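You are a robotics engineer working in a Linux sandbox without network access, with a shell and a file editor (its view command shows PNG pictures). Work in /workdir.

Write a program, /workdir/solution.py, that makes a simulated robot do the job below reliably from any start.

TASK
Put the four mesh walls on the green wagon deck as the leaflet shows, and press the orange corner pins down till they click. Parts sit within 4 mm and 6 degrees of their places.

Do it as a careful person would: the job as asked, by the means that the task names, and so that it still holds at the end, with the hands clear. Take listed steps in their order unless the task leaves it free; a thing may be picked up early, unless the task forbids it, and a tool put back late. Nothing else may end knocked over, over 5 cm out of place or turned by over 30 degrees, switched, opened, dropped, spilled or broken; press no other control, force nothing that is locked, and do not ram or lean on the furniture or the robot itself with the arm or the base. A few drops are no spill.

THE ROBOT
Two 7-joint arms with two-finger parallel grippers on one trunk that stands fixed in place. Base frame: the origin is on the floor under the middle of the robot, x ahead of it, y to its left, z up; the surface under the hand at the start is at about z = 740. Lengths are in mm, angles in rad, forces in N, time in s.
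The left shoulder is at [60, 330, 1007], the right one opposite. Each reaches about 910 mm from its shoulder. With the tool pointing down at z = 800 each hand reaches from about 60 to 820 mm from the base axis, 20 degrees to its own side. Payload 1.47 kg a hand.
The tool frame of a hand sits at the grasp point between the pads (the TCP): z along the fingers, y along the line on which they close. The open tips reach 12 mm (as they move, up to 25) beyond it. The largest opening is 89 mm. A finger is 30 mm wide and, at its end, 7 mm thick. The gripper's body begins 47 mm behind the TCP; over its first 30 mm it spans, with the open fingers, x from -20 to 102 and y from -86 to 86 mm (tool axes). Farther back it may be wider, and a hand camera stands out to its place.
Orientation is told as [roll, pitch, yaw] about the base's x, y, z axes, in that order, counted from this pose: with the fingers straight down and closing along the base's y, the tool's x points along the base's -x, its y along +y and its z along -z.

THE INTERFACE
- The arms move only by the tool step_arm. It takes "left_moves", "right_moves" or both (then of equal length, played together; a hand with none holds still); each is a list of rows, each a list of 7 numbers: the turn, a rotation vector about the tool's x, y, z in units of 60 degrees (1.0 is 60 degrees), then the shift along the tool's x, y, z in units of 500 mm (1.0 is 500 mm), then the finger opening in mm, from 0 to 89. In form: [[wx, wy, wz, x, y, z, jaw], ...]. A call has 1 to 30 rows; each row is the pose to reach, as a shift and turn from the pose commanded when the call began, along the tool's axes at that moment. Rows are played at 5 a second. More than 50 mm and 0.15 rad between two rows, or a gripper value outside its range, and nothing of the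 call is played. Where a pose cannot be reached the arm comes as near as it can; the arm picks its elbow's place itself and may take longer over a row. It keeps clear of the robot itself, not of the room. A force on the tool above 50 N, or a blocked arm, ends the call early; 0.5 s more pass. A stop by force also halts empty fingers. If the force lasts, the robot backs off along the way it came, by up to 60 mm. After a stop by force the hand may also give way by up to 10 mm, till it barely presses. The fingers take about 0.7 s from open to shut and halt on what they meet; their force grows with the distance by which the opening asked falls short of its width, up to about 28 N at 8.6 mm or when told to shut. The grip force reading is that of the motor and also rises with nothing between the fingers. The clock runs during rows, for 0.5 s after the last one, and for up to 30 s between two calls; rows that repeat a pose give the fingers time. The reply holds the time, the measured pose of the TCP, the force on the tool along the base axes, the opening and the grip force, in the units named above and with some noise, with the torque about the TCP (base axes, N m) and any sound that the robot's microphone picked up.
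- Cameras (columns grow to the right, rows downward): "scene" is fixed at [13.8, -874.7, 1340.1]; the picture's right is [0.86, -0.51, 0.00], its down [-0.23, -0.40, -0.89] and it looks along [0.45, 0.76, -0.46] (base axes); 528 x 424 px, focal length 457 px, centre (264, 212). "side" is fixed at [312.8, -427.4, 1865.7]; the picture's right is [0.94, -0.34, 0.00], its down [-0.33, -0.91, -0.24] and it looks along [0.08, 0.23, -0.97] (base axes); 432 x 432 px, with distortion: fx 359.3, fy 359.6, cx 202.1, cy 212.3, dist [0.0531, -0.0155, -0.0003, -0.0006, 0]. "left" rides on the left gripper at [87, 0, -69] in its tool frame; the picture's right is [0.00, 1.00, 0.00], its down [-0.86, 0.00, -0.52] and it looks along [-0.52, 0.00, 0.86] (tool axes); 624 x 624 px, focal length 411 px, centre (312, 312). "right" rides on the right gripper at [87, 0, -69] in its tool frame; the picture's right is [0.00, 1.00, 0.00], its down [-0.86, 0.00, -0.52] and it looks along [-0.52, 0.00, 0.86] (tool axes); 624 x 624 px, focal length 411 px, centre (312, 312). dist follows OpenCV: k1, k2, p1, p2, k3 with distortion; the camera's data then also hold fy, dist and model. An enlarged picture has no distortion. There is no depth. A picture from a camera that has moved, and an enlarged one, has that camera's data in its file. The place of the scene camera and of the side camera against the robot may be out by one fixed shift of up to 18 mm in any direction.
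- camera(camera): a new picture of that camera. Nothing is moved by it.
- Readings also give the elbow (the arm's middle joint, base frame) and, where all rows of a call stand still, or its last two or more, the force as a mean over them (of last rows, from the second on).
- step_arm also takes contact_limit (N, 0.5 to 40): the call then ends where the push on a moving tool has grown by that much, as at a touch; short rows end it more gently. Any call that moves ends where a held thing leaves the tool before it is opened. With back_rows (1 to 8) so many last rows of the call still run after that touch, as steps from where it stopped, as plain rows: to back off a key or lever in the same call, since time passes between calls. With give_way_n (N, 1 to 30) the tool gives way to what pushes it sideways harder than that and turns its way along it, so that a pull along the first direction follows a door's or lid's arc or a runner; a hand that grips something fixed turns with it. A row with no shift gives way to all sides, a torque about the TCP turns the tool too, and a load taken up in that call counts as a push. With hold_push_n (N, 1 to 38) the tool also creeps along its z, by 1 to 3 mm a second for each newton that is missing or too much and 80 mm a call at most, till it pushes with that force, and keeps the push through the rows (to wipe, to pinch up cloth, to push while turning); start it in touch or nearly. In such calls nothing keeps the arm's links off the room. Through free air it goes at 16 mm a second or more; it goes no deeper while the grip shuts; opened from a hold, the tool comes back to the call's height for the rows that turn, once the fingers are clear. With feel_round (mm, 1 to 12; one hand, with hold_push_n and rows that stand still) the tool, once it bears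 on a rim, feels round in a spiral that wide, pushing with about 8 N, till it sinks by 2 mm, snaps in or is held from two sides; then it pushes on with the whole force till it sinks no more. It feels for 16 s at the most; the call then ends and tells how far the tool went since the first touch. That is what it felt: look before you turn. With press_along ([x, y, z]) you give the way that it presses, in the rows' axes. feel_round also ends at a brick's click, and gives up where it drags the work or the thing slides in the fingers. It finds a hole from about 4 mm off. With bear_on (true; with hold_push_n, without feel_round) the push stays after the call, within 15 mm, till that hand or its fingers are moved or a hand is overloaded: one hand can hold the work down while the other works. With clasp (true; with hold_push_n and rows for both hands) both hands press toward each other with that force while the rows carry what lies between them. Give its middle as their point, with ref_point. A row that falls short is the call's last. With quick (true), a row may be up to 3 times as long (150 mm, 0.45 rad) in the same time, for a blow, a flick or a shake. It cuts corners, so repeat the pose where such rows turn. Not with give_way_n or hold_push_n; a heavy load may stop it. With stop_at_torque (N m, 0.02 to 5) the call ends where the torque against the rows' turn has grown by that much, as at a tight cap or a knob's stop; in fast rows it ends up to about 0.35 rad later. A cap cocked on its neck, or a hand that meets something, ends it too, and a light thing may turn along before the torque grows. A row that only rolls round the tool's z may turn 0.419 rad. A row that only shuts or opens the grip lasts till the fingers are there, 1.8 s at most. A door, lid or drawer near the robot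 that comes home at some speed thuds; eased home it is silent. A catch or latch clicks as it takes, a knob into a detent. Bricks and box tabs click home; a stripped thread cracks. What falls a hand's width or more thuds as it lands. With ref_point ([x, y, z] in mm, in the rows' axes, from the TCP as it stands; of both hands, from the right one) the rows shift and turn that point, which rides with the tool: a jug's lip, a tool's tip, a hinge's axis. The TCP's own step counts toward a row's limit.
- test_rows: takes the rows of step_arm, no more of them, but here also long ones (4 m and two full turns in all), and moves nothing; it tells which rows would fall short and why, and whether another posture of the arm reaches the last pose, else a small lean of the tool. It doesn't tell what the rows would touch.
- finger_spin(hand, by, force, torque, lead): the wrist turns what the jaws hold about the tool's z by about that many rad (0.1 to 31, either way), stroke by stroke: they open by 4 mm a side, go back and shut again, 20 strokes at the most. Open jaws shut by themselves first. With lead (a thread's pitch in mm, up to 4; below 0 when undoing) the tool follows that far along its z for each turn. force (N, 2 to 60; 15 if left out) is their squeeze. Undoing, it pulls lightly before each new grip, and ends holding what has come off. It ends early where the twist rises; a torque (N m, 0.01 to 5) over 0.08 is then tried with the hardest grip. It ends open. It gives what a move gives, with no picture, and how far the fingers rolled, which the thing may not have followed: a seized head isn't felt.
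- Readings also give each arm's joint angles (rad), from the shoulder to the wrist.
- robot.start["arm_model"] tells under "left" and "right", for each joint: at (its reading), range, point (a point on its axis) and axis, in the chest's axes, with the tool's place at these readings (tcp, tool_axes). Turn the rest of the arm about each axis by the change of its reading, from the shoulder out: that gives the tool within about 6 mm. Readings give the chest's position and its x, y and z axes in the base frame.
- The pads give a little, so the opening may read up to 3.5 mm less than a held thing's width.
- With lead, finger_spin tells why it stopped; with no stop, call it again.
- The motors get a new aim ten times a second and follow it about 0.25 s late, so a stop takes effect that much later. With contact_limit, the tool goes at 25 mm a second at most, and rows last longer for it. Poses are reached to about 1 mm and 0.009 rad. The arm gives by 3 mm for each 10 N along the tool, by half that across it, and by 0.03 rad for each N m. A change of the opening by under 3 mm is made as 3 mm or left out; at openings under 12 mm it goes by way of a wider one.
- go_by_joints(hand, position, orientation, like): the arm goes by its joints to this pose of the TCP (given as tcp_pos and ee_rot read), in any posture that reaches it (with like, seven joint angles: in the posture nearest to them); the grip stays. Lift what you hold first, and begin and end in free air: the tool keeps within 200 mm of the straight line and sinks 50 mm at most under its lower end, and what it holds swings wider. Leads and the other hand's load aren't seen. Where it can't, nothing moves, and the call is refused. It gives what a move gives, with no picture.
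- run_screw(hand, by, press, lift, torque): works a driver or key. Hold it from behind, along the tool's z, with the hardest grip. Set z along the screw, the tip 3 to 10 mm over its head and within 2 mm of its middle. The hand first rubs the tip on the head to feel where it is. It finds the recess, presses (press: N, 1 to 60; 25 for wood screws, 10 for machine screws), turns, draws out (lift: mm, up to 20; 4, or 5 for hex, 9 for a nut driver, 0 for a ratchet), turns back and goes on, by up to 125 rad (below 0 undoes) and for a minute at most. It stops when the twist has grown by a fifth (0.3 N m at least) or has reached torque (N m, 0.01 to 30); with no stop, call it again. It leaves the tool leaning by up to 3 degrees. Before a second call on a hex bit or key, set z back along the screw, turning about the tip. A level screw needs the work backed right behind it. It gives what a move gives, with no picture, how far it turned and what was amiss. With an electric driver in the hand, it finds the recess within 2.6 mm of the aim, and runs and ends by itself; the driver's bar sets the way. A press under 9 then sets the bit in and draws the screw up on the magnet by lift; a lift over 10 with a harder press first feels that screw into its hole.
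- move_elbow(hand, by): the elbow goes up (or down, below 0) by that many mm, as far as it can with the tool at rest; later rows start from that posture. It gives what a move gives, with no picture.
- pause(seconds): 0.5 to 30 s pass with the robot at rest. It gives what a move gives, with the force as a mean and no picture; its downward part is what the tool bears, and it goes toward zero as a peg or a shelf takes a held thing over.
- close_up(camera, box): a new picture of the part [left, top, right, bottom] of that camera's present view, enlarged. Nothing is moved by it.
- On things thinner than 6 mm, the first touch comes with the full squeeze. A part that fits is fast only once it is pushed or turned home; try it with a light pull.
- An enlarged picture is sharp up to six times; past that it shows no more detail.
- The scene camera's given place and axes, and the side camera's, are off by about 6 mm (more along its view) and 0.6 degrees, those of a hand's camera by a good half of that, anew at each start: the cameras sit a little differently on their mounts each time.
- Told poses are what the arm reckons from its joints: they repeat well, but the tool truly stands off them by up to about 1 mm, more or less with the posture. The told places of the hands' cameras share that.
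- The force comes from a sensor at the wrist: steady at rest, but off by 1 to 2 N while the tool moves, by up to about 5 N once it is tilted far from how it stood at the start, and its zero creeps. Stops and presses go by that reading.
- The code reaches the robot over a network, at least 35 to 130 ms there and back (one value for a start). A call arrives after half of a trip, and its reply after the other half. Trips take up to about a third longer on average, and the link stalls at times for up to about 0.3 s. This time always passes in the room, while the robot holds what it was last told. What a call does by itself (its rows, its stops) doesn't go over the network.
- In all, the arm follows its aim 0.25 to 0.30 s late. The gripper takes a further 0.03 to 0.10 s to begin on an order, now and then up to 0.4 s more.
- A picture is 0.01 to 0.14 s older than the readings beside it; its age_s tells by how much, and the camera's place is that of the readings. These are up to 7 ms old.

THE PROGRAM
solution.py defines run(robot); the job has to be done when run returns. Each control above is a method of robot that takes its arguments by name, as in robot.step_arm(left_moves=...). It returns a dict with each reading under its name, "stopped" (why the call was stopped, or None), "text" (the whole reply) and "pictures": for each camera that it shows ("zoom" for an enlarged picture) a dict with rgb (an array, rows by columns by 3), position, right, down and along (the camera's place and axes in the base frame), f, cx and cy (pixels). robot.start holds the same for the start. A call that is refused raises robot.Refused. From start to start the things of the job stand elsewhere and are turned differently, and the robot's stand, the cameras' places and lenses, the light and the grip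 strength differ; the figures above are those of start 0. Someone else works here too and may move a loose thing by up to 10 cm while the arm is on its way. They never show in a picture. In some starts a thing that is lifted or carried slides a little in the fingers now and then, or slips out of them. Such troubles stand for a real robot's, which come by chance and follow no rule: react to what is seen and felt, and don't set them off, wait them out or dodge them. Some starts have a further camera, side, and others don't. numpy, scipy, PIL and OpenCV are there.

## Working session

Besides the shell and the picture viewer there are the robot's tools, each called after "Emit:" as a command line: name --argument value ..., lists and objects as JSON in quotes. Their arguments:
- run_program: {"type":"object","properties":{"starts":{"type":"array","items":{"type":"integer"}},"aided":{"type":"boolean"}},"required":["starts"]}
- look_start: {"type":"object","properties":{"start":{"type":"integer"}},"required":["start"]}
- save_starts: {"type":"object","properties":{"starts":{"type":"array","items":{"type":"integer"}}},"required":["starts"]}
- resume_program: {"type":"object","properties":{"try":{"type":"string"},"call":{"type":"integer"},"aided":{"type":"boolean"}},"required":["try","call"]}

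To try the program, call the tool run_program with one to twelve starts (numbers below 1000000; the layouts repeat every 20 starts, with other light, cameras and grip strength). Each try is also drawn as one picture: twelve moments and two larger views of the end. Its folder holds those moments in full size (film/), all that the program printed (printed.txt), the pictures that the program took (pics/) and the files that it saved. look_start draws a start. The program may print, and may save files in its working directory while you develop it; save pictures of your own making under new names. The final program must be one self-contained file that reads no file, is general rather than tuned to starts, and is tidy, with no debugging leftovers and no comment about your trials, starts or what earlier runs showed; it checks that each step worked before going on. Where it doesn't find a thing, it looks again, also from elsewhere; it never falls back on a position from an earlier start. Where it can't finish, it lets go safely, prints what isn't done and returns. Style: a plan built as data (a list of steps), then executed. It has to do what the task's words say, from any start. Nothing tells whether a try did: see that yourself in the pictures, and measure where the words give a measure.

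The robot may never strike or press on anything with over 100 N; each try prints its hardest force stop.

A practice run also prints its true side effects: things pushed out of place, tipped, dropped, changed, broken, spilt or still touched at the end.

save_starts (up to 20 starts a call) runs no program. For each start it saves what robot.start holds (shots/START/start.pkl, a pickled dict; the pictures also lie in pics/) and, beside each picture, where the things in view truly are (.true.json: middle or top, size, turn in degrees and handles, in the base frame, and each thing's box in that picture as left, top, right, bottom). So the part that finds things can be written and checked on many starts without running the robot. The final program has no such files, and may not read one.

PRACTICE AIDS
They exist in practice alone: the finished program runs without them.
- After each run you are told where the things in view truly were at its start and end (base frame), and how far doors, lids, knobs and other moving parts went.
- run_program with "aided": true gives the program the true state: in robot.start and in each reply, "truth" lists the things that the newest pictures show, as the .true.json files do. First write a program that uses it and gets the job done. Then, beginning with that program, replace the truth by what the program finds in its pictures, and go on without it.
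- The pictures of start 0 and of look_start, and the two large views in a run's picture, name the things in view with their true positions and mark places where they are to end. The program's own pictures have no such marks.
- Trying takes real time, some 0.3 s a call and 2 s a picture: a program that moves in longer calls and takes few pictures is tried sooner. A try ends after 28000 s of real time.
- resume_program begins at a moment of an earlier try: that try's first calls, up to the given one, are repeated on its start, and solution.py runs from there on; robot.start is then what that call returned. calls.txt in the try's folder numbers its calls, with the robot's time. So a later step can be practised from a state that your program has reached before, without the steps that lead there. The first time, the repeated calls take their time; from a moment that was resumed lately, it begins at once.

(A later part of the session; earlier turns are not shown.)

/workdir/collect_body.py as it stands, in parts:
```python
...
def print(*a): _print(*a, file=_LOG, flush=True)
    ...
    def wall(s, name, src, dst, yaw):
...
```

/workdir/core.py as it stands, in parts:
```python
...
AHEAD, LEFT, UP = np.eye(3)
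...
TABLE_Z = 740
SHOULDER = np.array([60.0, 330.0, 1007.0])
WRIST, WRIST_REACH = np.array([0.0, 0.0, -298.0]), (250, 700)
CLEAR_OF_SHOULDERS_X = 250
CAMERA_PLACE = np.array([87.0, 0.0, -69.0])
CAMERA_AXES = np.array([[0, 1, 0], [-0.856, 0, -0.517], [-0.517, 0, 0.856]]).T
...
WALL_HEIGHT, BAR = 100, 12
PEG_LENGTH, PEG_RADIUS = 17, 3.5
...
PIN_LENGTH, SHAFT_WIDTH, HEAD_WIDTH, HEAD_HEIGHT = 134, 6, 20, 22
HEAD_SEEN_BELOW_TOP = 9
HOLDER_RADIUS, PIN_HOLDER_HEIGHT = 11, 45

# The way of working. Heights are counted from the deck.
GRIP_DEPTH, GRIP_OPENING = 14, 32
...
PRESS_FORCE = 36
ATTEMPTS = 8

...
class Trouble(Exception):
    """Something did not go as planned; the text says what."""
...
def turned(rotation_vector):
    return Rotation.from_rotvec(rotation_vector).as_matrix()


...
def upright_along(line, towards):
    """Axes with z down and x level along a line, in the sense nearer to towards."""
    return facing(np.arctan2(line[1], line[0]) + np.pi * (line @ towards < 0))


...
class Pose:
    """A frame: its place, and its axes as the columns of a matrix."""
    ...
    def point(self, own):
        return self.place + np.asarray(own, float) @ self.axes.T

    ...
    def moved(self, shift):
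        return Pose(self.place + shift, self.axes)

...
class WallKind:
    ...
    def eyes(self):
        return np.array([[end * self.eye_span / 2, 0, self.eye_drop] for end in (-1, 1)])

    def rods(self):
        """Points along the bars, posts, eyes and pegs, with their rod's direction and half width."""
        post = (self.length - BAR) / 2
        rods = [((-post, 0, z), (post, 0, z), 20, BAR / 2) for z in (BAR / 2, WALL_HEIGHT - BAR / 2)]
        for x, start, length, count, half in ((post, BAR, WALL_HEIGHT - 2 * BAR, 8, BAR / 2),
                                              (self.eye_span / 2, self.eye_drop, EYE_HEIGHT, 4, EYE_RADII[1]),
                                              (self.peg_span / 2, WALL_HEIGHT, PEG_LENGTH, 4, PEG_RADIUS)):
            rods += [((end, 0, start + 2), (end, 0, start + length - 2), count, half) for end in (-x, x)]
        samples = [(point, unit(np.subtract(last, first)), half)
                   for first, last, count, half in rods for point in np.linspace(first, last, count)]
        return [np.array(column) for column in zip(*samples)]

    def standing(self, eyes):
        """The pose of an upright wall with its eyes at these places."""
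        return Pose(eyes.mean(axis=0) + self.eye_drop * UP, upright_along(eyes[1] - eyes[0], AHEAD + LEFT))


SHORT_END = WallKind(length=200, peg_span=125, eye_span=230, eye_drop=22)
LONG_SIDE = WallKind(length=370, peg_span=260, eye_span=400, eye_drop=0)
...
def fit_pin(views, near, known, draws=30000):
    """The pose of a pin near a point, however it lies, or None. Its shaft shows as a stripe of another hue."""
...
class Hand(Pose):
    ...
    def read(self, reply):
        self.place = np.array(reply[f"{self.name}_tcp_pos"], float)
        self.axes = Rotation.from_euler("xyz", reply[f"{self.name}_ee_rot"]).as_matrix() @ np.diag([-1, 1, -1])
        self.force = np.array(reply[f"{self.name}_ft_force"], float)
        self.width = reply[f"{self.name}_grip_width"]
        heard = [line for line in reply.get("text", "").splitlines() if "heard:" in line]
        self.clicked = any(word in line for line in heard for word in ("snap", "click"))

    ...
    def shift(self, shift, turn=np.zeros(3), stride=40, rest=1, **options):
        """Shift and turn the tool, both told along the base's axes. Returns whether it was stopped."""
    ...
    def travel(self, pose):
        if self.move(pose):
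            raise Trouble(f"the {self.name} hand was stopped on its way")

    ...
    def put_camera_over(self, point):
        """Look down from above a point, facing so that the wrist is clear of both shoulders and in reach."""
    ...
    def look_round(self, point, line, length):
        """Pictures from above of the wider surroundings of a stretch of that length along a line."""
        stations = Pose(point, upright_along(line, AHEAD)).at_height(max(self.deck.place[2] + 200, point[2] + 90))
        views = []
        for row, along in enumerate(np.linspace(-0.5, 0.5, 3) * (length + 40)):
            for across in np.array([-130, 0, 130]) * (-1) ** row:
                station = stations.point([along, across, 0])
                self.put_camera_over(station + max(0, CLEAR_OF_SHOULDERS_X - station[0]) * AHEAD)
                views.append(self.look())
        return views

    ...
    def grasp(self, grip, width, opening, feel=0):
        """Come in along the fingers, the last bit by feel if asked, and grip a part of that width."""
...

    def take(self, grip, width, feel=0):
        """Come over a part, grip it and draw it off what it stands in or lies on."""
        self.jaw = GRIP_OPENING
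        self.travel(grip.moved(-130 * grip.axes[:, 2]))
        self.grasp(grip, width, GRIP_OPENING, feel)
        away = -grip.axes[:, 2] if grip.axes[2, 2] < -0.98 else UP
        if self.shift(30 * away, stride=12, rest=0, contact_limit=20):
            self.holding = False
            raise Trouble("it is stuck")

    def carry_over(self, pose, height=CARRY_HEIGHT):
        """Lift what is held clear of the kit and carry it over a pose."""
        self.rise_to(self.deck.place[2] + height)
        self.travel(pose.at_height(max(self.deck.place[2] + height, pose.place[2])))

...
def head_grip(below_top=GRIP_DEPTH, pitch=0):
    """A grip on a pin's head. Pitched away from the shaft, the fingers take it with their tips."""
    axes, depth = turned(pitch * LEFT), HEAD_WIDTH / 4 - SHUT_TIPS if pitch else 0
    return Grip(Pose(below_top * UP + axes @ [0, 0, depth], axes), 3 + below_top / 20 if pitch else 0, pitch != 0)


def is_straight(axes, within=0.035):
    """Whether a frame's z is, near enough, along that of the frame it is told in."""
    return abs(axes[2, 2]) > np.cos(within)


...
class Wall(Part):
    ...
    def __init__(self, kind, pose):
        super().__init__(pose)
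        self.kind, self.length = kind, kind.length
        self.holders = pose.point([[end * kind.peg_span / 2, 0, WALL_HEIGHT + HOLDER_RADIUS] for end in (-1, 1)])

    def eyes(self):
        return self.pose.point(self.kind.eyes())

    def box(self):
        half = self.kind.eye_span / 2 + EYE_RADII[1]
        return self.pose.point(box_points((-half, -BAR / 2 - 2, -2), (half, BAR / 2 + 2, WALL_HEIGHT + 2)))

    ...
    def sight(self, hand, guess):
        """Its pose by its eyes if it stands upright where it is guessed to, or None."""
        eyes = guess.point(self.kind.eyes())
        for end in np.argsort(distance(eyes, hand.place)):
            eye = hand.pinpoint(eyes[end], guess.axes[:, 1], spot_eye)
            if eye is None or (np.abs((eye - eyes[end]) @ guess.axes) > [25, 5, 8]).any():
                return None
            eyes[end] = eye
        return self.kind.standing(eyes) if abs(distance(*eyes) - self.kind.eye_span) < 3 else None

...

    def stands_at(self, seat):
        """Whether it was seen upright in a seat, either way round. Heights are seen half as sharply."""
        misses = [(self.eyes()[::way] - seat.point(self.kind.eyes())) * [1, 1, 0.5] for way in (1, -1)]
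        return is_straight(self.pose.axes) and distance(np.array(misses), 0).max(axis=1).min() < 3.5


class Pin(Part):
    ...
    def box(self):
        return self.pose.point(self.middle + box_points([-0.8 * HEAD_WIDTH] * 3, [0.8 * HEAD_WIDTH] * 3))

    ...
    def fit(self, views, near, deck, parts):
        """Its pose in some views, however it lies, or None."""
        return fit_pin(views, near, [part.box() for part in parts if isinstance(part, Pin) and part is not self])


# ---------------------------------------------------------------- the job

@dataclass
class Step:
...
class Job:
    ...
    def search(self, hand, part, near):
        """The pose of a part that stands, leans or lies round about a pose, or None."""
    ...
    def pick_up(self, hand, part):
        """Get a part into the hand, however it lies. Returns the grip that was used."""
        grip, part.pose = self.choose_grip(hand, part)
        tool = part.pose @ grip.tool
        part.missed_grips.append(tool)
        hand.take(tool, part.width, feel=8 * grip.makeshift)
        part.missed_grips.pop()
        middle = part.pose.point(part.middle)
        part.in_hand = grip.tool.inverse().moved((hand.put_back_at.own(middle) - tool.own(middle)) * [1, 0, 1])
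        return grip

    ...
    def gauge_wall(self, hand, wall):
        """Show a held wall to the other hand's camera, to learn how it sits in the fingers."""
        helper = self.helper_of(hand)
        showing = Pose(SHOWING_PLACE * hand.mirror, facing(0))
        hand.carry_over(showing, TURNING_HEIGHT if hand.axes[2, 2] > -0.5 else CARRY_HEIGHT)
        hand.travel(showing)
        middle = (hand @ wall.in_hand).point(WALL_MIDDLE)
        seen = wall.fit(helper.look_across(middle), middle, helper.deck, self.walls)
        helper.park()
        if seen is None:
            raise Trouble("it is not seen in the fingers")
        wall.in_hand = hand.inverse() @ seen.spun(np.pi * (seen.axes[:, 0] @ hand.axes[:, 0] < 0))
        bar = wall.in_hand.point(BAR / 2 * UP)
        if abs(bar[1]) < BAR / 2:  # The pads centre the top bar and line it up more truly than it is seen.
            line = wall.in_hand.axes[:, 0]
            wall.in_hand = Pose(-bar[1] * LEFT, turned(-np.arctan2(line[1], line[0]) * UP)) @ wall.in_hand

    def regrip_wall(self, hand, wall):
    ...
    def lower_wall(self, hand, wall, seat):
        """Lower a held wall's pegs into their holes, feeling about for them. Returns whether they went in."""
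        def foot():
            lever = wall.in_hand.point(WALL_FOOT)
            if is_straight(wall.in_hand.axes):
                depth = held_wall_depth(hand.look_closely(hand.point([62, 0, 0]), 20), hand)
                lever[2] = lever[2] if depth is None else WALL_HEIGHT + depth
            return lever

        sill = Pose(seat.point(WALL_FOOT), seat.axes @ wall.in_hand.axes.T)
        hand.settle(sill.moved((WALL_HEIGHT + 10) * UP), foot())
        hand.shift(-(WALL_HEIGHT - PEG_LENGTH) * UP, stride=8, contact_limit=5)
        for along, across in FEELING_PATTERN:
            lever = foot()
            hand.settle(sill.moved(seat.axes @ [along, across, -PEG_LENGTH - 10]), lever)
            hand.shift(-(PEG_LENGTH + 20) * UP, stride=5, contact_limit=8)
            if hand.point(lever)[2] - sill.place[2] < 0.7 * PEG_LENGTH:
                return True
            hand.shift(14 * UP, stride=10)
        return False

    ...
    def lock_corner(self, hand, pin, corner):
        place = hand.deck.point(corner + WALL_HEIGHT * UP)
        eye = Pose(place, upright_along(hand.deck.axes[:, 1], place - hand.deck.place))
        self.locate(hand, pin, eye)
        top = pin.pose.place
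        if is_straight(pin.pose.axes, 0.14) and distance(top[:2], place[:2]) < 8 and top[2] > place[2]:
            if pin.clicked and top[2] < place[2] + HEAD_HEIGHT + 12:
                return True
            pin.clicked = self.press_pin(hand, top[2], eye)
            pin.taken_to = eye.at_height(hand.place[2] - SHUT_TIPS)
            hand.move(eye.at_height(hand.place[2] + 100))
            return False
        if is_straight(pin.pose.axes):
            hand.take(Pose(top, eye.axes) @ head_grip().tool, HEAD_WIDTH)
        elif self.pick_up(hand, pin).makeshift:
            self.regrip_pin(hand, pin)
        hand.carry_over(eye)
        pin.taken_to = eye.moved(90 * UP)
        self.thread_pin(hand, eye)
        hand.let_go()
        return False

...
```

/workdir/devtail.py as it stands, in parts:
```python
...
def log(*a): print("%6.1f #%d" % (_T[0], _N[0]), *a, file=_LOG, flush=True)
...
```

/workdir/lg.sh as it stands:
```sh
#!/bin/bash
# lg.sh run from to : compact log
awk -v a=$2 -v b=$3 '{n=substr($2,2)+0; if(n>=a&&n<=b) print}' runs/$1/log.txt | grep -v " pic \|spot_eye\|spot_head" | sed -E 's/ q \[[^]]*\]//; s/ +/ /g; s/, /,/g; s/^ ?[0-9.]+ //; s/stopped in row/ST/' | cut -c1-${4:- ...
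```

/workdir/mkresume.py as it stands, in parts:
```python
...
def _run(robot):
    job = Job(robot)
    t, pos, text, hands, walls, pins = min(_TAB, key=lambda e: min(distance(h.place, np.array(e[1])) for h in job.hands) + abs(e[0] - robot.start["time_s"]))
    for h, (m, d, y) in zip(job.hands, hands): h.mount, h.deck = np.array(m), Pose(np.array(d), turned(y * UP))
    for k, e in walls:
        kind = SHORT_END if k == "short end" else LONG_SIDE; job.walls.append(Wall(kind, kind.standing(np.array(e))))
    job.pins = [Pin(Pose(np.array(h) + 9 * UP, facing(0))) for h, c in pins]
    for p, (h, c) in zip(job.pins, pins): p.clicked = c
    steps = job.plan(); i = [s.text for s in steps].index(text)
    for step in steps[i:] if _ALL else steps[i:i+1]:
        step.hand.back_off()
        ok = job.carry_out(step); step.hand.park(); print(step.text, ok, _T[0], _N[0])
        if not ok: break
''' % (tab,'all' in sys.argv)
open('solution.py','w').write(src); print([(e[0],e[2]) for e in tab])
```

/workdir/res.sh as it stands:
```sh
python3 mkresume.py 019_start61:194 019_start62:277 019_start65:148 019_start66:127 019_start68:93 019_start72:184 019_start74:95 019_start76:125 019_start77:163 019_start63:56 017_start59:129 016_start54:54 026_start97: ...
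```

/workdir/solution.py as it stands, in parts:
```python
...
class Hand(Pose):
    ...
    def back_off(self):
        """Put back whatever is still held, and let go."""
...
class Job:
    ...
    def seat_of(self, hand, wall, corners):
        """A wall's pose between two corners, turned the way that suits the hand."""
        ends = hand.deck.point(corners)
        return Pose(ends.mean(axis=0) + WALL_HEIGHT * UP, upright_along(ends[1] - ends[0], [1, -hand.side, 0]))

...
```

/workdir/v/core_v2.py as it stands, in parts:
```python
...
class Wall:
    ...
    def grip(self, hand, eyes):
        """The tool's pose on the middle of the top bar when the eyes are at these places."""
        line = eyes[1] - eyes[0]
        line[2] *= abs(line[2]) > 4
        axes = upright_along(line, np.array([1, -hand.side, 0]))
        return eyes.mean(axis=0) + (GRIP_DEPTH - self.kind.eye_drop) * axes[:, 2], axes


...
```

View /workdir/runs/046_start72/film.png

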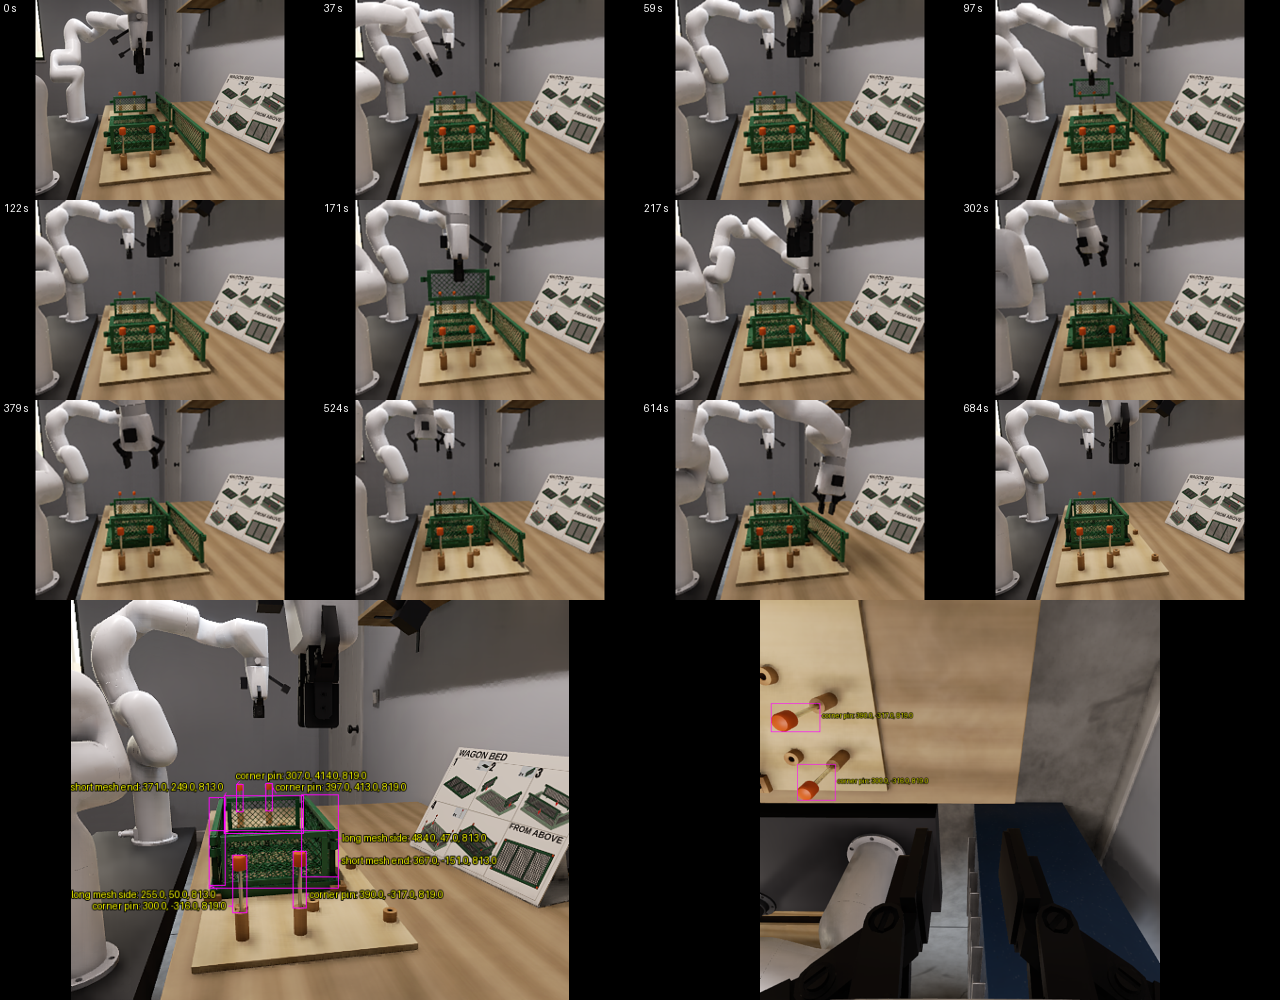

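```bash
cd /workdir && ls runs/046_start72/pics | grep -v json | head -70 | tr '\n' ' '; cat sheet.py
```

```text
223_zoom.png 225_zoom.png 227_right.png 229_right.png 231_right.png 233_right.png 235_right.png 237_right.png 240_right.png 242_right.png 244_right.png 246_right.png 258_right.png 260_right.png 262_right.png 264_right.png 267_right.png 269_right.png 271_right.png 273_right.png 275_right.png 277_right.png 287_right.png 289_right.png 291_right.png 294_right.png 296_right.png 298_right.png 300_right.png 302_right.png 304_right.png 306_right.png 316_right.png 318_right.png 320_right.png 322_right.png 325_right.png 327_right.png 329_right.png 331_right.png 333_right.png 335_right.png 345_right.png 347_right.png 349_right.png 351_right.png 353_right.png 355_right.png 357_right.png 359_right.png 362_right.png 364_right.png 375_right.png 377_right.png 379_right.png 381_right.png 383_right.png 385_right.png 387_right.png 389_right.png 391_right.png 394_right.png 404_right.png 406_right.png 408_right.png 410_right.png 412_right.png 415_right.png 417_right.png 419_right.png import sys, glob
from PIL import Image, ImageDraw
out, cols, size = sys.argv[1], int(sys.argv[2]), int(sys.argv[3])
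fs = sys.argv[4:]
rows = (len(fs)+cols-1)//cols
M = Image.new('RGB', (size*cols, size*rows))
for i, f in enumerate(fs):
    im = Image.open(f).convert('RGB'); k = size/max(im.size)
    im = im.resize((int(im.width*k), int(im.height*k)), Image.LANCZOS)
    ImageDraw.Draw(im).text((3, 3), f.split('/')[-1], fill=(255,255,0))
    M.paste(im, (size*(i%cols), size*(i//cols)))
M.save(out, quality=92)
```

```bash
cd /workdir && cd runs/046_start72/pics && python3 ../../../sheet.py ../../../v/a.jpg 3 500 229_right.png 237_right.png 246_right.png 320_right.png 327_right.png 335_right.png
```

```text
(no output)
```

View /workdir/v/a.jpg

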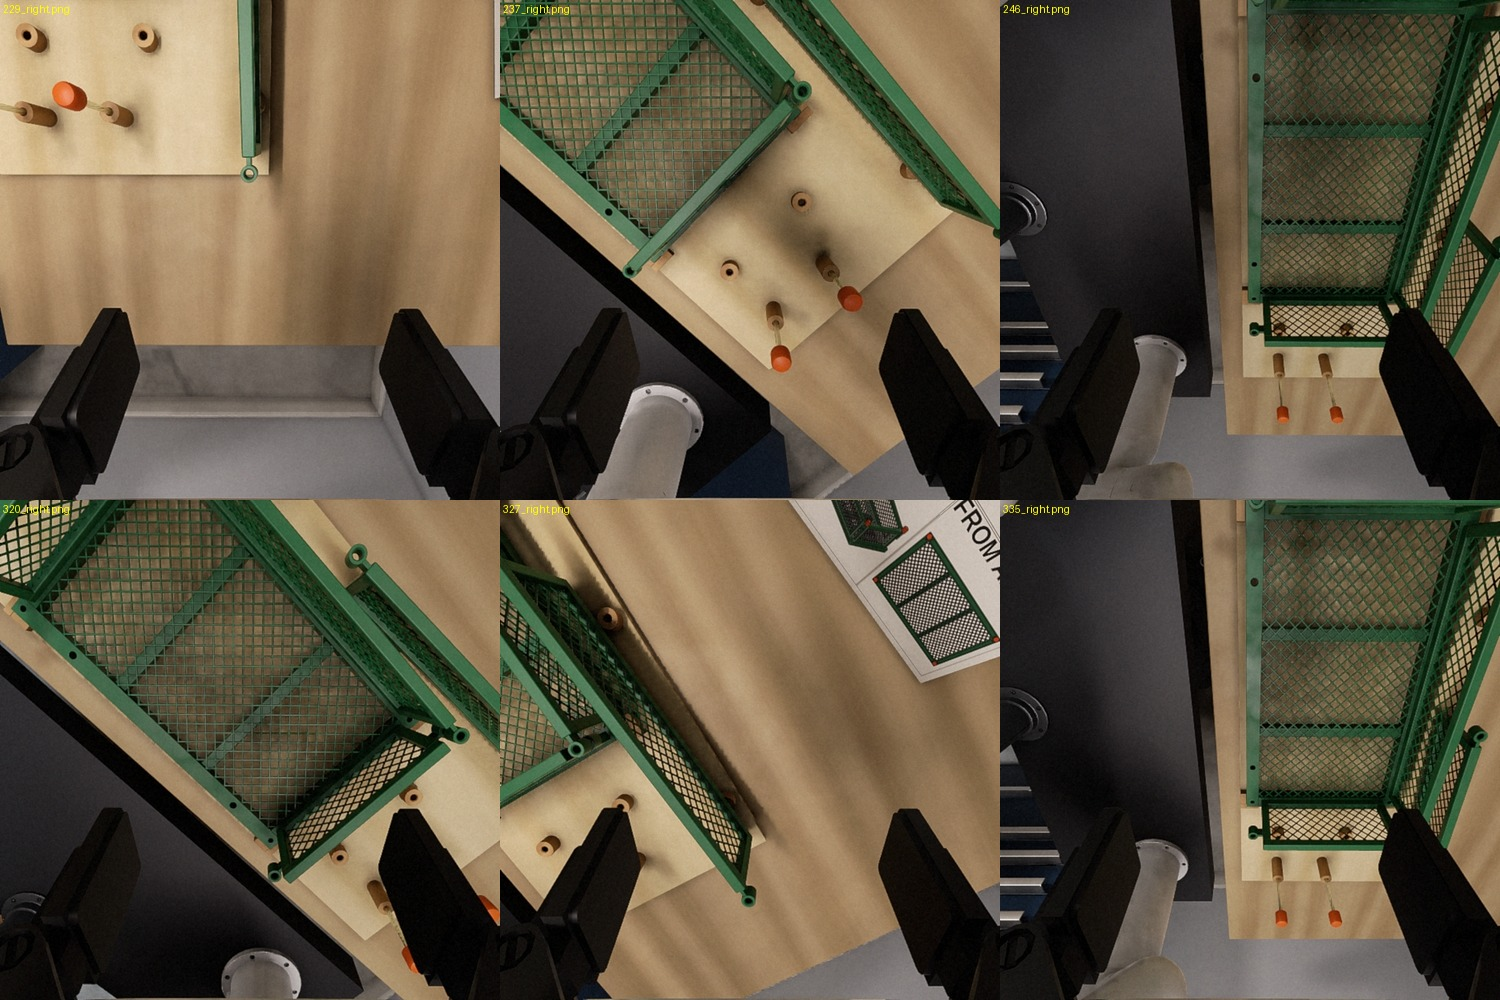

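```bash
cd /workdir && python3 - <<'E'
s=open('core.py').read()
old=s[s.index('    def take(self, grip, width, feel=0):'):s.index('    def carry_over(')]
new='''    def take(self, grip, width, feel=0):
        """Come over a part that stands or lies in the kit, and grip it."""
        self.jaw = GRIP_OPENING
        self.travel(grip.moved(-130 * grip.axes[:, 2]))
        self.grasp(grip, width, GRIP_OPENING, feel)

    def draw_out(self, way):
        """Draw what is held off what it stands in or lies on."""
        if self.shift(30 * way, stride=12, rest=0, contact_limit=14):
            self.holding = False
            raise Trouble("it is stuck")

'''
s=s.replace(old,new)
s=s.replace('''    def stands_at(self, seat):''','''    def lift_off(self, hand):
        """A peg that leans in a hole jams, so a wall that leans a little is first set upright on its higher peg."""
        if is_straight(self.pose.axes, LEAN_IN_HOLE) and not is_straight(self.pose.axes):
            peg = max(self.pose.point(self.kind.pegs()), key=lambda point: point[2])
            turn = np.cross(UP, self.pose.axes[:, 2])
            hand.shift(np.cross(turn, hand.place - peg), turn, stride=4, contact_limit=10)
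        hand.draw_out(UP)

    def stands_at(self, seat):''')
s=s.replace('''    def rods(self):''','''    def pegs(self):
        return np.array([[end * self.peg_span / 2, 0, WALL_HEIGHT + PEG_LENGTH / 2] for end in (-1, 1)])

    def rods(self):''')
s=s.replace('''        self.holders = pose.point([[end * kind.peg_span / 2, 0, WALL_HEIGHT + HOLDER_RADIUS] for end in (-1, 1)])
''','''        self.holders = pose.point(kind.pegs() + (HOLDER_RADIUS - PEG_LENGTH / 2) * UP)
''')
s=s.replace('''        return fit_pin(views, near, [part.box() for part in parts if isinstance(part, Pin) and part is not self])
''','''        return fit_pin(views, near, [part.box() for part in parts if isinstance(part, Pin) and part is not self])

    def lift_off(self, hand):
        """A pin that may stand in a hole is drawn along its shaft."""
        hand.draw_out(-self.pose.axes[:, 2] if is_straight(self.pose.axes, LEAN_IN_HOLE) else UP)
''')
s=s.replace('''        hand.take(tool, part.width, feel=8 * grip.makeshift)
''','''        hand.take(tool, part.width, feel=8 * grip.makeshift)
        part.lift_off(hand)
''')
s=s.replace('''            hand.take(Pose(top, eye.axes) @ head_grip().tool, HEAD_WIDTH)
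''','''            hand.take(Pose(top, eye.axes) @ head_grip().tool, HEAD_WIDTH)
            pin.lift_off(hand)
''')
s=s.replace('''HOLDER_RADIUS, PIN_HOLDER_HEIGHT = 11, 45
''','''HOLDER_RADIUS, PIN_HOLDER_HEIGHT = 11, 45
LEAN_IN_HOLE = 0.2
''').replace("ATTEMPTS = 8","ATTEMPTS = 10")
open('core.py','w').write(s)
E
python3 -c "
import numpy as np
UP=np.array([0,0,1.]); z=np.array([0.1,0,-0.995]); t=np.cross(UP,z); print(z+np.cross(t,z))"
sh res.sh
```

```text
[ 5.000e-04  0.000e+00 -1.005e+00]
```

Emit:
resume_program --try "019_start72" --call 184

```text
start 72: the program ran to its end; ended at 1286 s after 793 calls; force stops 0; side effects: none; picture: runs/051_start72/film.png
truly, at the start (base frame, mm): short mesh end middle [369.0, 335.0, 811.0], turned 0.0 degrees; long mesh side middle [551.0, 270.0, 811.0], turned -90.0 degrees; short mesh end middle [369.0, -235.0, 811.0], turned 0.0 degrees; long mesh side middle [551.0, -170.0, 811.0], turned -90.0 degrees; corner pin middle [308.0, 415.0, 819.0], turned -90.0 degrees; corner pin middle [398.0, 415.0, 819.0], turned -90.0 degrees; corner pin middle [308.0, -315.0, 819.0], turned -90.0 degrees; corner pin middle [398.0, -315.0, 819.0], turned -90.0 degrees; wagon deck middle [374.0, 50.0, 762.0], turned -90.0 degrees; wagon bed kit board middle [403.0, 50.0, 768.0], turned -90.0 degrees
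truly, at the end (base frame, mm): short mesh end middle [374.0, 250.0, 813.0], turned 0.0 degrees; long mesh side middle [489.0, 50.0, 813.0], turned -90.0 degrees; short mesh end middle [374.0, -150.0, 813.0], turned 0.0 degrees; long mesh side middle [257.0, 53.0, 823.0], turned -91.0 degrees; corner pin middle [308.0, 415.0, 819.0], turned -90.0 degrees; corner pin middle [398.0, 415.0, 819.0], turned -90.0 degrees; corner pin middle [308.0, -315.0, 819.0], turned -90.0 degrees; corner pin middle [398.0, -315.0, 819.0], turned -90.0 degrees
the near long side: it is not seen anywhere
the near long side: it is not seen anywhere
the near long side: it is not seen anywhere
the near long side: it is not seen anywhere
the near long side: it is not seen anywhere
the near long side: it is not seen anywhere
the near long side: it is not seen anywhere
the near long side: it is not seen anywhere
the near long side: it is not seen anywhere
the near long side False 1285.4 793
```

Emit:
resume_program --try "019_start62" --call 277

```text
start 62: the program ran to its end; ended at 478 s after 66 calls; force stops 0; side effects: none; picture: runs/052_start62/film.png
truly, at the start (base frame, mm): short mesh end middle [369.0, 285.0, 811.0], turned 0.0 degrees; long mesh side middle [551.0, 220.0, 811.0], turned -90.0 degrees; short mesh end middle [369.0, -285.0, 811.0], turned 0.0 degrees; long mesh side middle [551.0, -220.0, 811.0], turned -90.0 degrees; corner pin middle [308.0, 365.0, 819.0], turned -90.0 degrees; corner pin middle [398.0, 365.0, 819.0], turned -90.0 degrees; corner pin middle [308.0, -365.0, 819.0], turned -90.0 degrees; corner pin middle [398.0, -365.0, 819.0], turned -90.0 degrees; wagon deck middle [374.0, 0.0, 762.0], turned -90.0 degrees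; wagon bed kit board middle [403.0, 0.0, 768.0], turned -90.0 degrees
truly, at the end (base frame, mm): short mesh end middle [373.0, 200.0, 813.0], turned 0.0 degrees; long mesh side middle [523.0, 220.0, 814.0], turned -90.0 degrees; short mesh end middle [375.0, -200.0, 813.0], turned 0.0 degrees; long mesh side middle [258.0, 1.0, 813.0], turned -90.0 degrees; corner pin middle [308.0, 365.0, 819.0], turned -90.0 degrees; corner pin middle [398.0, 365.0, 819.0], turned -90.0 degrees; corner pin middle [308.0, -365.0, 819.0], turned -90.0 degrees; corner pin middle [398.0, -365.0, 819.0], turned -90.0 degrees
the near long side True 478.4 66
```

```bash
cd /workdir && ./lg.sh 051_start72 20 190 200 | grep -v "w 8[89]\|truth\|go_b"
```

```text
#23 climb 0.953
#23 climb 0.236
#23 climb 0.207
#23 fit_wall ([9],.,[548.93,-165.85,822.11],[9]) -> P([537.0,-177.5,879.0] [-175.5,3.6,-88.5])
#25 fit_deck ((.),P([372.4,50.2,771.5] [0.0,0.0,-0.1]),[-2.93,0.99,-2.41,-0.0,-0.01,-0.0],10,[10]) -> (P([372.3,50.1,771.5] [0.0,0.0,-0.1]),[-2.93,0.99,-2.41,-0.0,-0.01,-0.0],2)
#25 choose_grip (.,.,WNone) -> (Grip(P([0.0,0.0,14.0] [0.0,0.0,0.0])),P([537.0,-177.5,879.0] [175.5,-3.6,91.5]))
#26 step r [ 528. -186.5 994.5] [0.077,0.065,-1.55] F [0.2,0.0,0.0] T [-0.02,0.04,-0.01] w 32.0 
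#27 step r [ 532.7 -179.4 924.9] [0.085,0.064,-1.541] F [0.3,0.4,0.0] T [-0.08,0.04,-0.02] w 32.0 
#28 step r [ 538.4 -177.6 864.8] [0.075,0.057,-1.543] F [0.3,0.3,0.1] T [-0.06,0.04,-0.01] w 32.0 
#29 step r [ 538.6 -176.8 864.8] [0.075,0.058,-1.541] F [0.3,0.3,0.1] T [-0.07,0.04,-0.02] w 32.0 
#30 step r [ 538.8 -176.7 864.9] [0.08,0.058,-1.545] F [2.7,-0.5,0.1] T [-0.04,-0.08,0.08] w 11.7 
#30 grasp (.,P([538.1,-176.6,865.1] [175.5,-3.6,91.5]),12,32,0) -> None
#31 step r [ 544.7 -170.9 872.3] [0.001,0.0,-1.548] F [1.3,-0.5,-4.3] T [-0.04,-0.08,0.12] w 11.7 
#32 step r [ 544.7 -171.5 903.4] [0.0,0.004,-1.553] F [0.1,0.0,-4.2] T [-0.02,0.02,-0.01] w 11.3 
#33 step r [ 545.2 -170.6 1039.5] [-0.002,0.002,-1.551] F [0.1,-0.1,-4.4] T [-0.01,0.02,0.0] w 11.3 
#34 step r [ 419.7 -49.8 1069.4] [0.002,0.0,-3.136] F [0.6,0.0,-4.4] T [-0.02,0.08,0.0] w 11.7 
#35 step r [ 420.1 -50.4 1070.7] [0.002,0.0,3.138] F [0.2,0.0,-4.4] T [-0.01,0.03,-0.01] w 11.7 
#43 climb 1.904
#43 climb 0.478
#43 climb 0.381
#43 fit_wall ((.,.,.,.),.,[420.4,-50.47,1034.94],[9]) -> P([418.6,-49.6,1076.9] [179.0,-0.6,0.0])
#44 gauge_wall (.,.,WP([-1.5,-0.1,-6.2] [-0.9,0.6,-0.0])) -> None
#45 step r [ 257.2 52.2 1038.8] [-0.016,-0.01,-1.574] F [0.3,-0.2,-4.2] T [0.01,0.05,0.0] w 11.7 
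#46 held_wall_depth (.,.) -> -6.50
#47 step r [257.1 51.7 975.7] [-0.016,-0.01,-1.576] F [0.1,-0.1,-4.0] T [-0.01,0.01,0.0] w 11.7 
#48 step r [257.1 51.8 975.8] [-0.016,-0.01,-1.576] F [0.3,0.2,-4.0] T [-0.05,0.02,0.01] w 11.7 
#49 step r [257.1 51.7 973.9] [-0.016,-0.01,-1.576] F [0.4,0.0,-4.2] T [-0.02,0.05,0.01] w 11.7 
#50 step r [257.2 51.8 974.9] [-0.016,-0.01,-1.576] F [0.3,0.3,-4.2] T [-0.06,0.04,0.01] w 11.7 
#51 step r [257.2 51.8 892.3] [-0.016,-0.01,-1.576] F [0.4,-0.1,-4.0] T [-0.01,0.05,0.0] w 11.7 
#52 held_wall_depth (.,.) -> 0.75
#53 step r [257. 51.4 899.3] [-0.016,-0.012,-1.576] F [0.4,0.0,-4.4] T [-0.03,0.05,-0.01] w 11.7 
#54 step r [257.5 52.6 898.9] [-0.016,-0.01,-1.576] F [0.5,-0.2,-4.4] T [-0.01,0.07,-0.01] w 11.7 
#55 step r [258. 52.1 898.5] [-0.016,-0.01,-1.576] F [0.6,-0.2,-4.1] T [0.0,0.1,0.0] w 11.7 
#56 step r [257.2 51.8 899.1] [-0.016,-0.01,-1.576] F [0.4,-0.2,-4.3] T [0.0,0.06,-0.01] w 11.7 
#57 step r [258.2 52.6 888.1] [-0.012,-0.007,-1.578] F [0.8,0.8,-3.6] T [0.13,-0.05,-0.08] w 11.7 ST 5 (right hand): the force on the tool changed
#58 step r [257.4 52. 902.8] [-0.015,-0.01,-1.576] F [0.3,-0.2,-4.4] T [0.01,0.04,0.01] w 11.7 
#59 held_wall_depth (.,.) -> 2.75
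#60 step r [257.1 51.6 901.4] [-0.015,-0.01,-1.576] F [0.5,-0.1,-4.3] T [0.01,0.07,0.01] w 11.7 
#61 step r [257.6 53.9 884.6] [-0.009,-0.009,-1.583] F [0.4,3.4,-2.9] T [-0.07,-0.05,-0.15] w 11.7 ST 6 (right hand): the force on the tool changed
#61 lower_wall (.,.,WP([-1.5,-0.1,-6.2] [-0.9,0.6,-0.0]),P([257.3,50.3,871.5] [180.0,0.0,89.9])) -> True
#62 step r [257.3 52.1 884.5] [-0.018,-0.007,-1.574] F [0.2,0.0,0.0] T [-0.03,0.03,0.01] w 31.2 
#63 step r [ 256.7 51.6 1001.3] [-0.016,-0.007,-1.573] F [0.4,0.0,0.0] T [-0.03,0.05,0.0] w 31.2 
#67 pinpoint (.,[257.7,250.3,871.45],[1.0,-0.0,0.0],.) -> [258.35,255.71,871.75]
#71 pinpoint (.,[256.88,-149.7,871.45],[1.0,-0.0,0.0],.) -> [253.77,-143.32,892.43]
#71 sight (WP([-1.5,-0.1,-6.2] [-0.9,0.6,-0.0]),.,P([257.3,50.3,871.5] [180.0,0.0,89.9])) -> None
#89 climb 0.235
#89 climb 0.278
#89 climb 0.255
#89 fit_wall ([9],.,[257.29,50.3,821.45],[9]) -> None
#107 climb 0.323
#107 climb 0.065
#107 climb 0.074
#107 fit_wall ([9],.,[540.89,-174.27,829.27],[9]) -> None
#125 climb 0.356
#125 climb 0.228
#125 climb 0.216
#125 fit_wall ([9],.,[372.29,50.07,821.45],[9]) -> None
#143 climb 0.233
#143 climb 0.272
#143 climb 0.253
#143 fit_wall ([9],.,[257.29,50.3,821.45],[9]) -> None
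#148 pinpoint (.,[257.7,250.3,871.45],[1.0,-0.0,0.0],.) -> [258.3,255.58,871.1]
#152 pinpoint (.,[256.88,-149.7,871.45],[1.0,-0.0,0.0],.) -> [253.88,-143.2,891.75]
#152 sight (WP([-1.5,-0.1,-6.2] [-0.9,0.6,-0.0]),.,P([257.3,50.3,871.5] [180.0,0.0,89.9])) -> None
#170 climb 0.227
#170 climb 0.283
#170 climb 0.260
#170 fit_wall ([9],.,[257.29,50.3,821.45],[9]) -> None
#188 climb 0.319
#188 climb 0.073
#188 climb 0.069
#188 fit_wall ([9],.,[540.89,-174.27,829.27],[9]) -> None
```

```bash
cd /workdir && python3 - <<'E'
import glob,re,numpy as np
out=[]
for f in sorted(glob.glob('runs/0[1-5]*/log.txt')):
    if f<'runs/016': continue
    L=open(f).read().split('\n'); depth=None
    for i,l in enumerate(L):
        m=re.search(r'held_wall_depth.*-> (\S+)',l)
        if m: depth=None if m.group(1)=='None' else float(m.group(1))
        if ' lower_wall' in l and '-> True' in l:
            z=float(re.search(r'\[(.*?)\]',L[i-1]).group(1).split()[2])
            m=re.findall(r'P\(\[(.*?)\]',l)
            if not m: continue
            seat=float(m[-1].split(',')[2])
            if depth is not None: out.append((round(z-depth-seat,1),f[5:16],l.split()[1]))
            else: out.append((np.nan,f[5:16],l.split()[1]))
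v=np.array([o[0] for o in out]); print(len(v),np.isnan(v).sum(),np.nanpercentile(v,[0,5,25,50,75,95,100]))
print([o for o in out if o[0]>3])
E
```

```text
112 1 [-1.3 -1.  -0.4 -0.1  0.1  0.7 10.4]
[(4.6, '026_start84', '#104'), (10.4, '051_start72', '#61')]
```

```bash
cd /workdir && python3 - <<'E'
s=open('core.py').read()
def rep(a,b):
    global s
    assert s.count(a)==1,a
    s=s.replace(a,b)
rep('''SHOULDER = np.array([60.0, 330.0, 1007.0])
''','''SHOULDER, SHOULDER_BERTH = np.array([60.0, 330.0, 1007.0]), 190
''')
rep('CLEAR_OF_SHOULDERS_X = 250\n','')
rep('''                station = stations.point([along, across, 0])
                self.put_camera_over(station + max(0, CLEAR_OF_SHOULDERS_X - station[0]) * AHEAD)
''','''                x, y, z = stations.point([along, across, 0])
                berth = np.sqrt(max(0, SHOULDER_BERTH ** 2 - (abs(y) - SHOULDER[1]) ** 2))
                self.put_camera_over(np.array([max(x, SHOULDER[0] + max(berth, 70)), y, z]))
''')
rep('''        """The pose of an upright wall with its eyes at these places."""
        return Pose(eyes.mean(axis=0) + self.eye_drop * UP, upright_along(eyes[1] - eyes[0], AHEAD + LEFT))
''','''        """The pose of a wall with its eyes at these places: level, unless one end plainly stands higher."""
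        line = eyes[1] - eyes[0]
        axes = upright_along(line, AHEAD + LEFT)
        if abs(line[2]) > PEG_LENGTH / 2:
            axes = axes @ turned(np.arctan(line[2] / (line @ axes[:, 0])) * LEFT)
        return Pose(eyes.mean(axis=0) - self.eye_drop * axes[:, 2], axes)
''')
rep('''        """Its pose by its eyes if it stands upright where it is guessed to, or None."""''',
    '''        """Its pose by its eyes if it stands where it is guessed to, or None."""''')
rep("> [25, 5, 8]).any()","> [25, 5, 30]).any()")
rep('''        if abs(bar[1]) < BAR / 2:  # The pads centre the top bar and line it up more truly than it is seen.
            line = wall.in_hand.axes[:, 0]
            wall.in_hand = Pose(-bar[1] * LEFT, turned(-np.arctan2(line[1], line[0]) * UP)) @ wall.in_hand
''','''        if abs(bar[1]) < BAR / 2:  # The pads centre the top bar and square it up more truly than it is seen.
            roll, pitch, _ = Rotation.from_matrix(wall.in_hand.axes).as_euler("xyz")
            axes = turned(pitch * LEFT) @ turned(roll * (abs(roll) > 0.03) * AHEAD)
            wall.in_hand = Pose(bar * [1, 0, 1] - BAR / 2 * axes[:, 2], axes)
''')
rep("< 0.7 * PEG_LENGTH:","< PEG_LENGTH / 3:")
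open('core.py','w').write(s)
E
python3 -c "
from core import *
for e in ([[258.3,255.7,871.7],[253.8,-143.3,892.4]],[[253.8,-143.3,892.4],[258.3,255.7,871.7]]):
    e=np.array(e); p=LONG_SIDE.standing(e); print(p.point(LONG_SIDE.eyes()))
e=np.array([[300,200,850.],[529,202,870]]); print(SHORT_END.standing(e).point(SHORT_END.eyes()))
"
sed -i 's/ "\$@"/ 051_start72:247 "$@"/' res.sh; sed -n 60,70p runs/051_start72/calls.txt | cut -c1-150; sed -n 243,250p runs/051_start72/calls.txt | cut -c1-150; ls runs/051_start72/*.pkl
```

```text
[[ 253.79753318 -143.5187244   892.41134736]
 [ 258.30246682  255.9187244   871.68865264]]
[[ 253.79753318 -143.5187244   892.41134736]
 [ 258.30246682  255.9187244   871.68865264]]
[[299.94043086 199.99947975 849.99479746]
 [529.05956914 202.00052025 870.00520254]]
60 102.4 s step_arm
61 103.4 s step_arm
62 104.5 s step_arm
63 106.7 s step_arm
64 108.6 s step_arm
65 110.2 s step_arm
66 112.8 s step_arm
67 113.0 s close_up
68 114.3 s step_arm
69 114.5 s close_up
70 116.6 s step_arm
243 369.5 s close_up
244 370.6 s step_arm
245 372.5 s step_arm
246 374.1 s step_arm
247 375.6 s step_arm
248 377.2 s step_arm
249 377.3 s close_up
250 378.7 s step_arm
runs/051_start72/state_1.pkl
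```

```bash
cd /workdir && sed -i 's/051_start72:247/051_start72:63/' res.sh && python3 - <<'E'
s=open('mkresume.py').read()
s=s.replace("        step.hand.back_off()\n","        step.hand.back_off()\n        if _SEAT and step is steps[i]: step.part.taken_to = job.seat_of(step.hand, step.part, step.on_deck)\n")
s=s.replace("_ALL=%r\n","_ALL=%r\n_SEAT=%r\n").replace("'all' in sys.argv)","'all' in sys.argv,'seat' in sys.argv)")
open('mkresume.py','w').write(s)
E
sh res.sh seat; grep -n "_SEAT" solution.py | cut -c1-100
```

```text
1357:_SEAT=True
1369:        if _SEAT and step is steps[i]: step.part.taken_to = job.seat_of(step.hand, step.part, s
```

Emit:
resume_program --try "051_start72" --call 247

```text
start 72: the program ran to its end; ended at 491 s after 81 calls; force stops 0; side effects: none; picture: runs/053_start72/film.png
truly, at the start (base frame, mm): short mesh end middle [369.0, 335.0, 811.0], turned 0.0 degrees; long mesh side middle [551.0, 270.0, 811.0], turned -90.0 degrees; short mesh end middle [369.0, -235.0, 811.0], turned 0.0 degrees; long mesh side middle [551.0, -170.0, 811.0], turned -90.0 degrees; corner pin middle [308.0, 415.0, 819.0], turned -90.0 degrees; corner pin middle [398.0, 415.0, 819.0], turned -90.0 degrees; corner pin middle [308.0, -315.0, 819.0], turned -90.0 degrees; corner pin middle [398.0, -315.0, 819.0], turned -90.0 degrees; wagon deck middle [374.0, 50.0, 762.0], turned -90.0 degrees; wagon bed kit board middle [403.0, 50.0, 768.0], turned -90.0 degrees
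truly, at the end (base frame, mm): short mesh end middle [374.0, 250.0, 813.0], turned 0.0 degrees; long mesh side middle [489.0, 50.0, 813.0], turned -90.0 degrees; short mesh end middle [374.0, -150.0, 813.0], turned 0.0 degrees; long mesh side middle [259.0, 50.0, 813.0], turned -90.0 degrees; corner pin middle [308.0, 415.0, 819.0], turned -90.0 degrees; corner pin middle [398.0, 415.0, 819.0], turned -90.0 degrees; corner pin middle [308.0, -315.0, 819.0], turned -90.0 degrees; corner pin middle [398.0, -315.0, 819.0], turned -90.0 degrees
the near long side True 491.3 81
```

```bash
cd /workdir && ./lg.sh 053_start72 0 190 200 | grep -v "w 8[89]\|truth\|go_b"; sh res.sh
```

```text
#1 step r [257.2 52.4 999. ] [-0.016,-0.01,-1.571] F [0.3,-0.1,0.2] T [-0.01,0.04,0.0] w 51.9 
#2 step r [ 257.3 52.2 1001.5] [-0.016,-0.01,-1.571] F [0.2,0.0,0.0] T [-0.03,0.01,0.0] w 51.9 
#2 STEP the near long side
#6 pinpoint (.,[257.67,250.36,871.45],[1.0,-0.0,0.0],.) -> [266.61,251.11,887.72]
#6 sight (WNone,.,P([257.4,50.4,871.5] [180.0,0.0,89.9])) -> None
#10 pinpoint (.,[548.93,34.15,872.11],[1.0,-0.0,0.0],.) -> None
#10 sight (WNone,.,P([548.9,-165.8,872.1] [180.0,0.0,90.0])) -> None
#28 climb 0.650
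#28 climb 0.216
#28 climb 0.195
#28 fit_wall ([9],.,[257.43,50.36,821.45],[9]) -> P([266.9,51.0,891.2] [173.8,0.3,-90.2])
#30 fit_deck ((.),P([372.4,50.2,771.5] [0.0,0.0,-0.1]),[-2.93,0.99,-2.41,-0.0,-0.01,-0.0],10,[10]) -> (P([372.4,50.2,771.5] [0.0,0.0,-0.1]),[-2.93,0.99,-2.41,-0.0,-0.01,-0.0],0)
#30 choose_grip (.,.,WNone) -> (Grip(P([0.0,0.0,14.0] [0.0,0.0,0.0])),P([266.9,51.0,891.2] [-173.8,-0.3,89.8]))
#31 step r [ 280.6 49.9 1005.4] [-0.106,0.007,-1.571] F [0.2,-0.1,-0.1] T [-0.01,0.02,0.0] w 32.0 
#32 step r [271.5 50.9 937.4] [-0.115,0.002,-1.571] F [0.1,-0.3,0.0] T [0.02,0.01,0.0] w 32.0 
#33 step r [265.5 50.9 877.1] [-0.106,0.0,-1.572] F [0.1,-0.1,-0.1] T [-0.01,0.03,0.0] w 32.0 
#34 step r [265.6 50.8 877.2] [-0.105,0.002,-1.578] F [0.4,-0.5,0.1] T [0.06,-0.01,0.09] w 11.7 
#34 grasp (.,P([265.4,51.1,877.2] [-173.8,-0.3,89.8]),12,32,0) -> None
#35 step r [255.6 51.4 877.3] [0.002,0.0,-1.581] F [0.7,0.4,-4.0] T [-0.08,0.02,-0.04] w 11.7 
#36 step r [254.9 51.9 908.6] [0.002,0.0,-1.58] F [0.4,0.0,-4.3] T [-0.02,0.06,0.0] w 11.7 
#37 step r [ 255.3 50.8 1039.7] [0.002,0.0,-1.58] F [0.3,-0.1,-4.4] T [-0.01,0.04,-0.01] w 11.7 
#38 step r [ 420.2 -48.6 1069.9] [-0.002,0.002,-3.135] F [0.1,-0.1,-4.5] T [-0.01,-0.01,0.0] w 11.7 
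#39 step r [ 419.9 -49.7 1070.4] [-0.002,0.002,3.14] F [0.0,0.2,-4.5] T [-0.06,-0.01,0.01] w 11.7 
#47 climb 1.911
#47 climb 0.475
#47 climb 0.383
#47 fit_wall ((.,.,.,.),.,[420.36,-49.63,1034.42],[9]) -> P([419.7,-50.2,1075.0] [179.3,0.3,-0.1])
#48 gauge_wall (.,.,WP([-0.2,0.0,-4.6] [0.0,-0.4,0.0])) -> None
#49 step r [ 257.5 49.6 1039.2] [-0.005,0.002,-1.576] F [0.6,0.1,-4.3] T [-0.04,0.08,0.0] w 11.7 
#50 held_wall_depth (.,.) -> 1.00
#51 step r [258.1 51.5 982.4] [-0.005,0.002,-1.576] F [0.3,0.1,-4.2] T [-0.04,0.04,0.0] w 11.7 
#52 step r [258. 51.6 899.5] [-0.005,0.002,-1.576] F [0.3,0.5,-4.0] T [-0.09,0.03,0.0] w 11.7 
#53 held_wall_depth (.,.) -> 0.50
#54 step r [258.6 50.8 885.3] [-0.004,0.002,-1.578] F [0.4,0.4,-4.2] T [-0.08,0.03,-0.01] w 11.7 ST 5 (right hand): the force on the tool changed
#55 step r [257.9 51.5 899.7] [-0.003,0.002,-1.576] F [0.4,0.4,-4.1] T [-0.09,0.05,0.0] w 11.7 
#56 held_wall_depth (.,.) -> 1.00
#57 step r [258.3 51.3 886.7] [-0.004,0.002,-1.578] F [0.2,-2.2,-1.5] T [-0.04,0.04,0.0] w 11.7 ST 5 (right hand): the force on the tool changed
#58 step r [257.9 51.9 899.9] [-0.003,0.002,-1.576] F [0.7,0.3,-4.2] T [-0.08,0.09,0.0] w 11.7 
#59 held_wall_depth (.,.) -> 0.75
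#60 step r [257.8 53. 899.5] [-0.003,0.002,-1.576] F [0.7,0.3,-4.2] T [-0.06,0.1,0.0] w 11.7 
#61 step r [258.5 51.3 887.2] [-0.005,0.002,-1.576] F [0.0,-2.6,-2.0] T [-0.04,0.09,0.04] w 11.7 ST 5 (right hand): the force on the tool changed
#62 step r [258.3 53.2 901.4] [-0.003,0.002,-1.576] F [0.4,0.3,-4.2] T [-0.07,0.05,0.0] w 11.7 
#63 held_wall_depth (.,.) -> 1.00
#64 step r [258.4 48.5 899.9] [-0.004,0.001,-1.578] F [0.7,0.4,-4.1] T [-0.08,0.1,0.0] w 11.7 
#65 step r [258.1 48.6 899.5] [-0.006,0.002,-1.569] F [0.4,0.1,-3.9] T [-0.04,0.05,0.0] w 11.7 
#66 step r [257. 48.7 898.9] [0.0,0.007,-1.571] F [0.4,0.2,-3.9] T [-0.06,0.04,-0.02] w 11.7 
#67 step r [257.1 48.8 899.8] [0.002,0.007,-1.571] F [0.5,0.0,-4.2] T [-0.04,0.06,0.0] w 11.7 
#68 step r [258.4 47.4 899.4] [0.0,0.007,-1.571] F [0.5,0.3,-4.2] T [-0.08,0.07,0.0] w 11.7 
#69 step r [258. 49.2 871.9] [0.003,0.007,-1.571] F [0.9,1.3,-2.9] T [-0.06,-0.02,0.08] w 11.7 ST 9 (right hand): the force on the tool changed
#69 lower_wall (.,.,WP([-0.2,0.0,-4.6] [0.0,-0.4,0.0]),P([257.4,50.4,871.5] [180.0,0.0,89.9])) -> True
#70 step r [258. 49.2 871.9] [0.002,0.007,-1.571] F [0.5,0.3,0.4] T [-0.07,0.06,0.0] w 31.2 
#71 step r [ 257.2 48.8 1001.3] [0.003,0.009,-1.571] F [0.3,0.3,0.3] T [-0.06,0.04,0.0] w 31.2 
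#75 pinpoint (.,[257.19,-149.64,871.45],[1.0,-0.0,0.0],.) -> [257.2,-150.14,871.82]
#79 pinpoint (.,[257.67,250.36,871.45],[1.0,-0.0,0.0],.) -> [257.32,249.33,872.82]
#79 sight (WP([-0.2,0.0,-4.6] [0.0,-0.4,0.0]),.,P([257.4,50.4,871.5] [180.0,0.0,89.9])) -> P([257.3,49.6,872.3] [180.0,0.0,90.0])
#79 carry_out (.,the near long side) -> True
```

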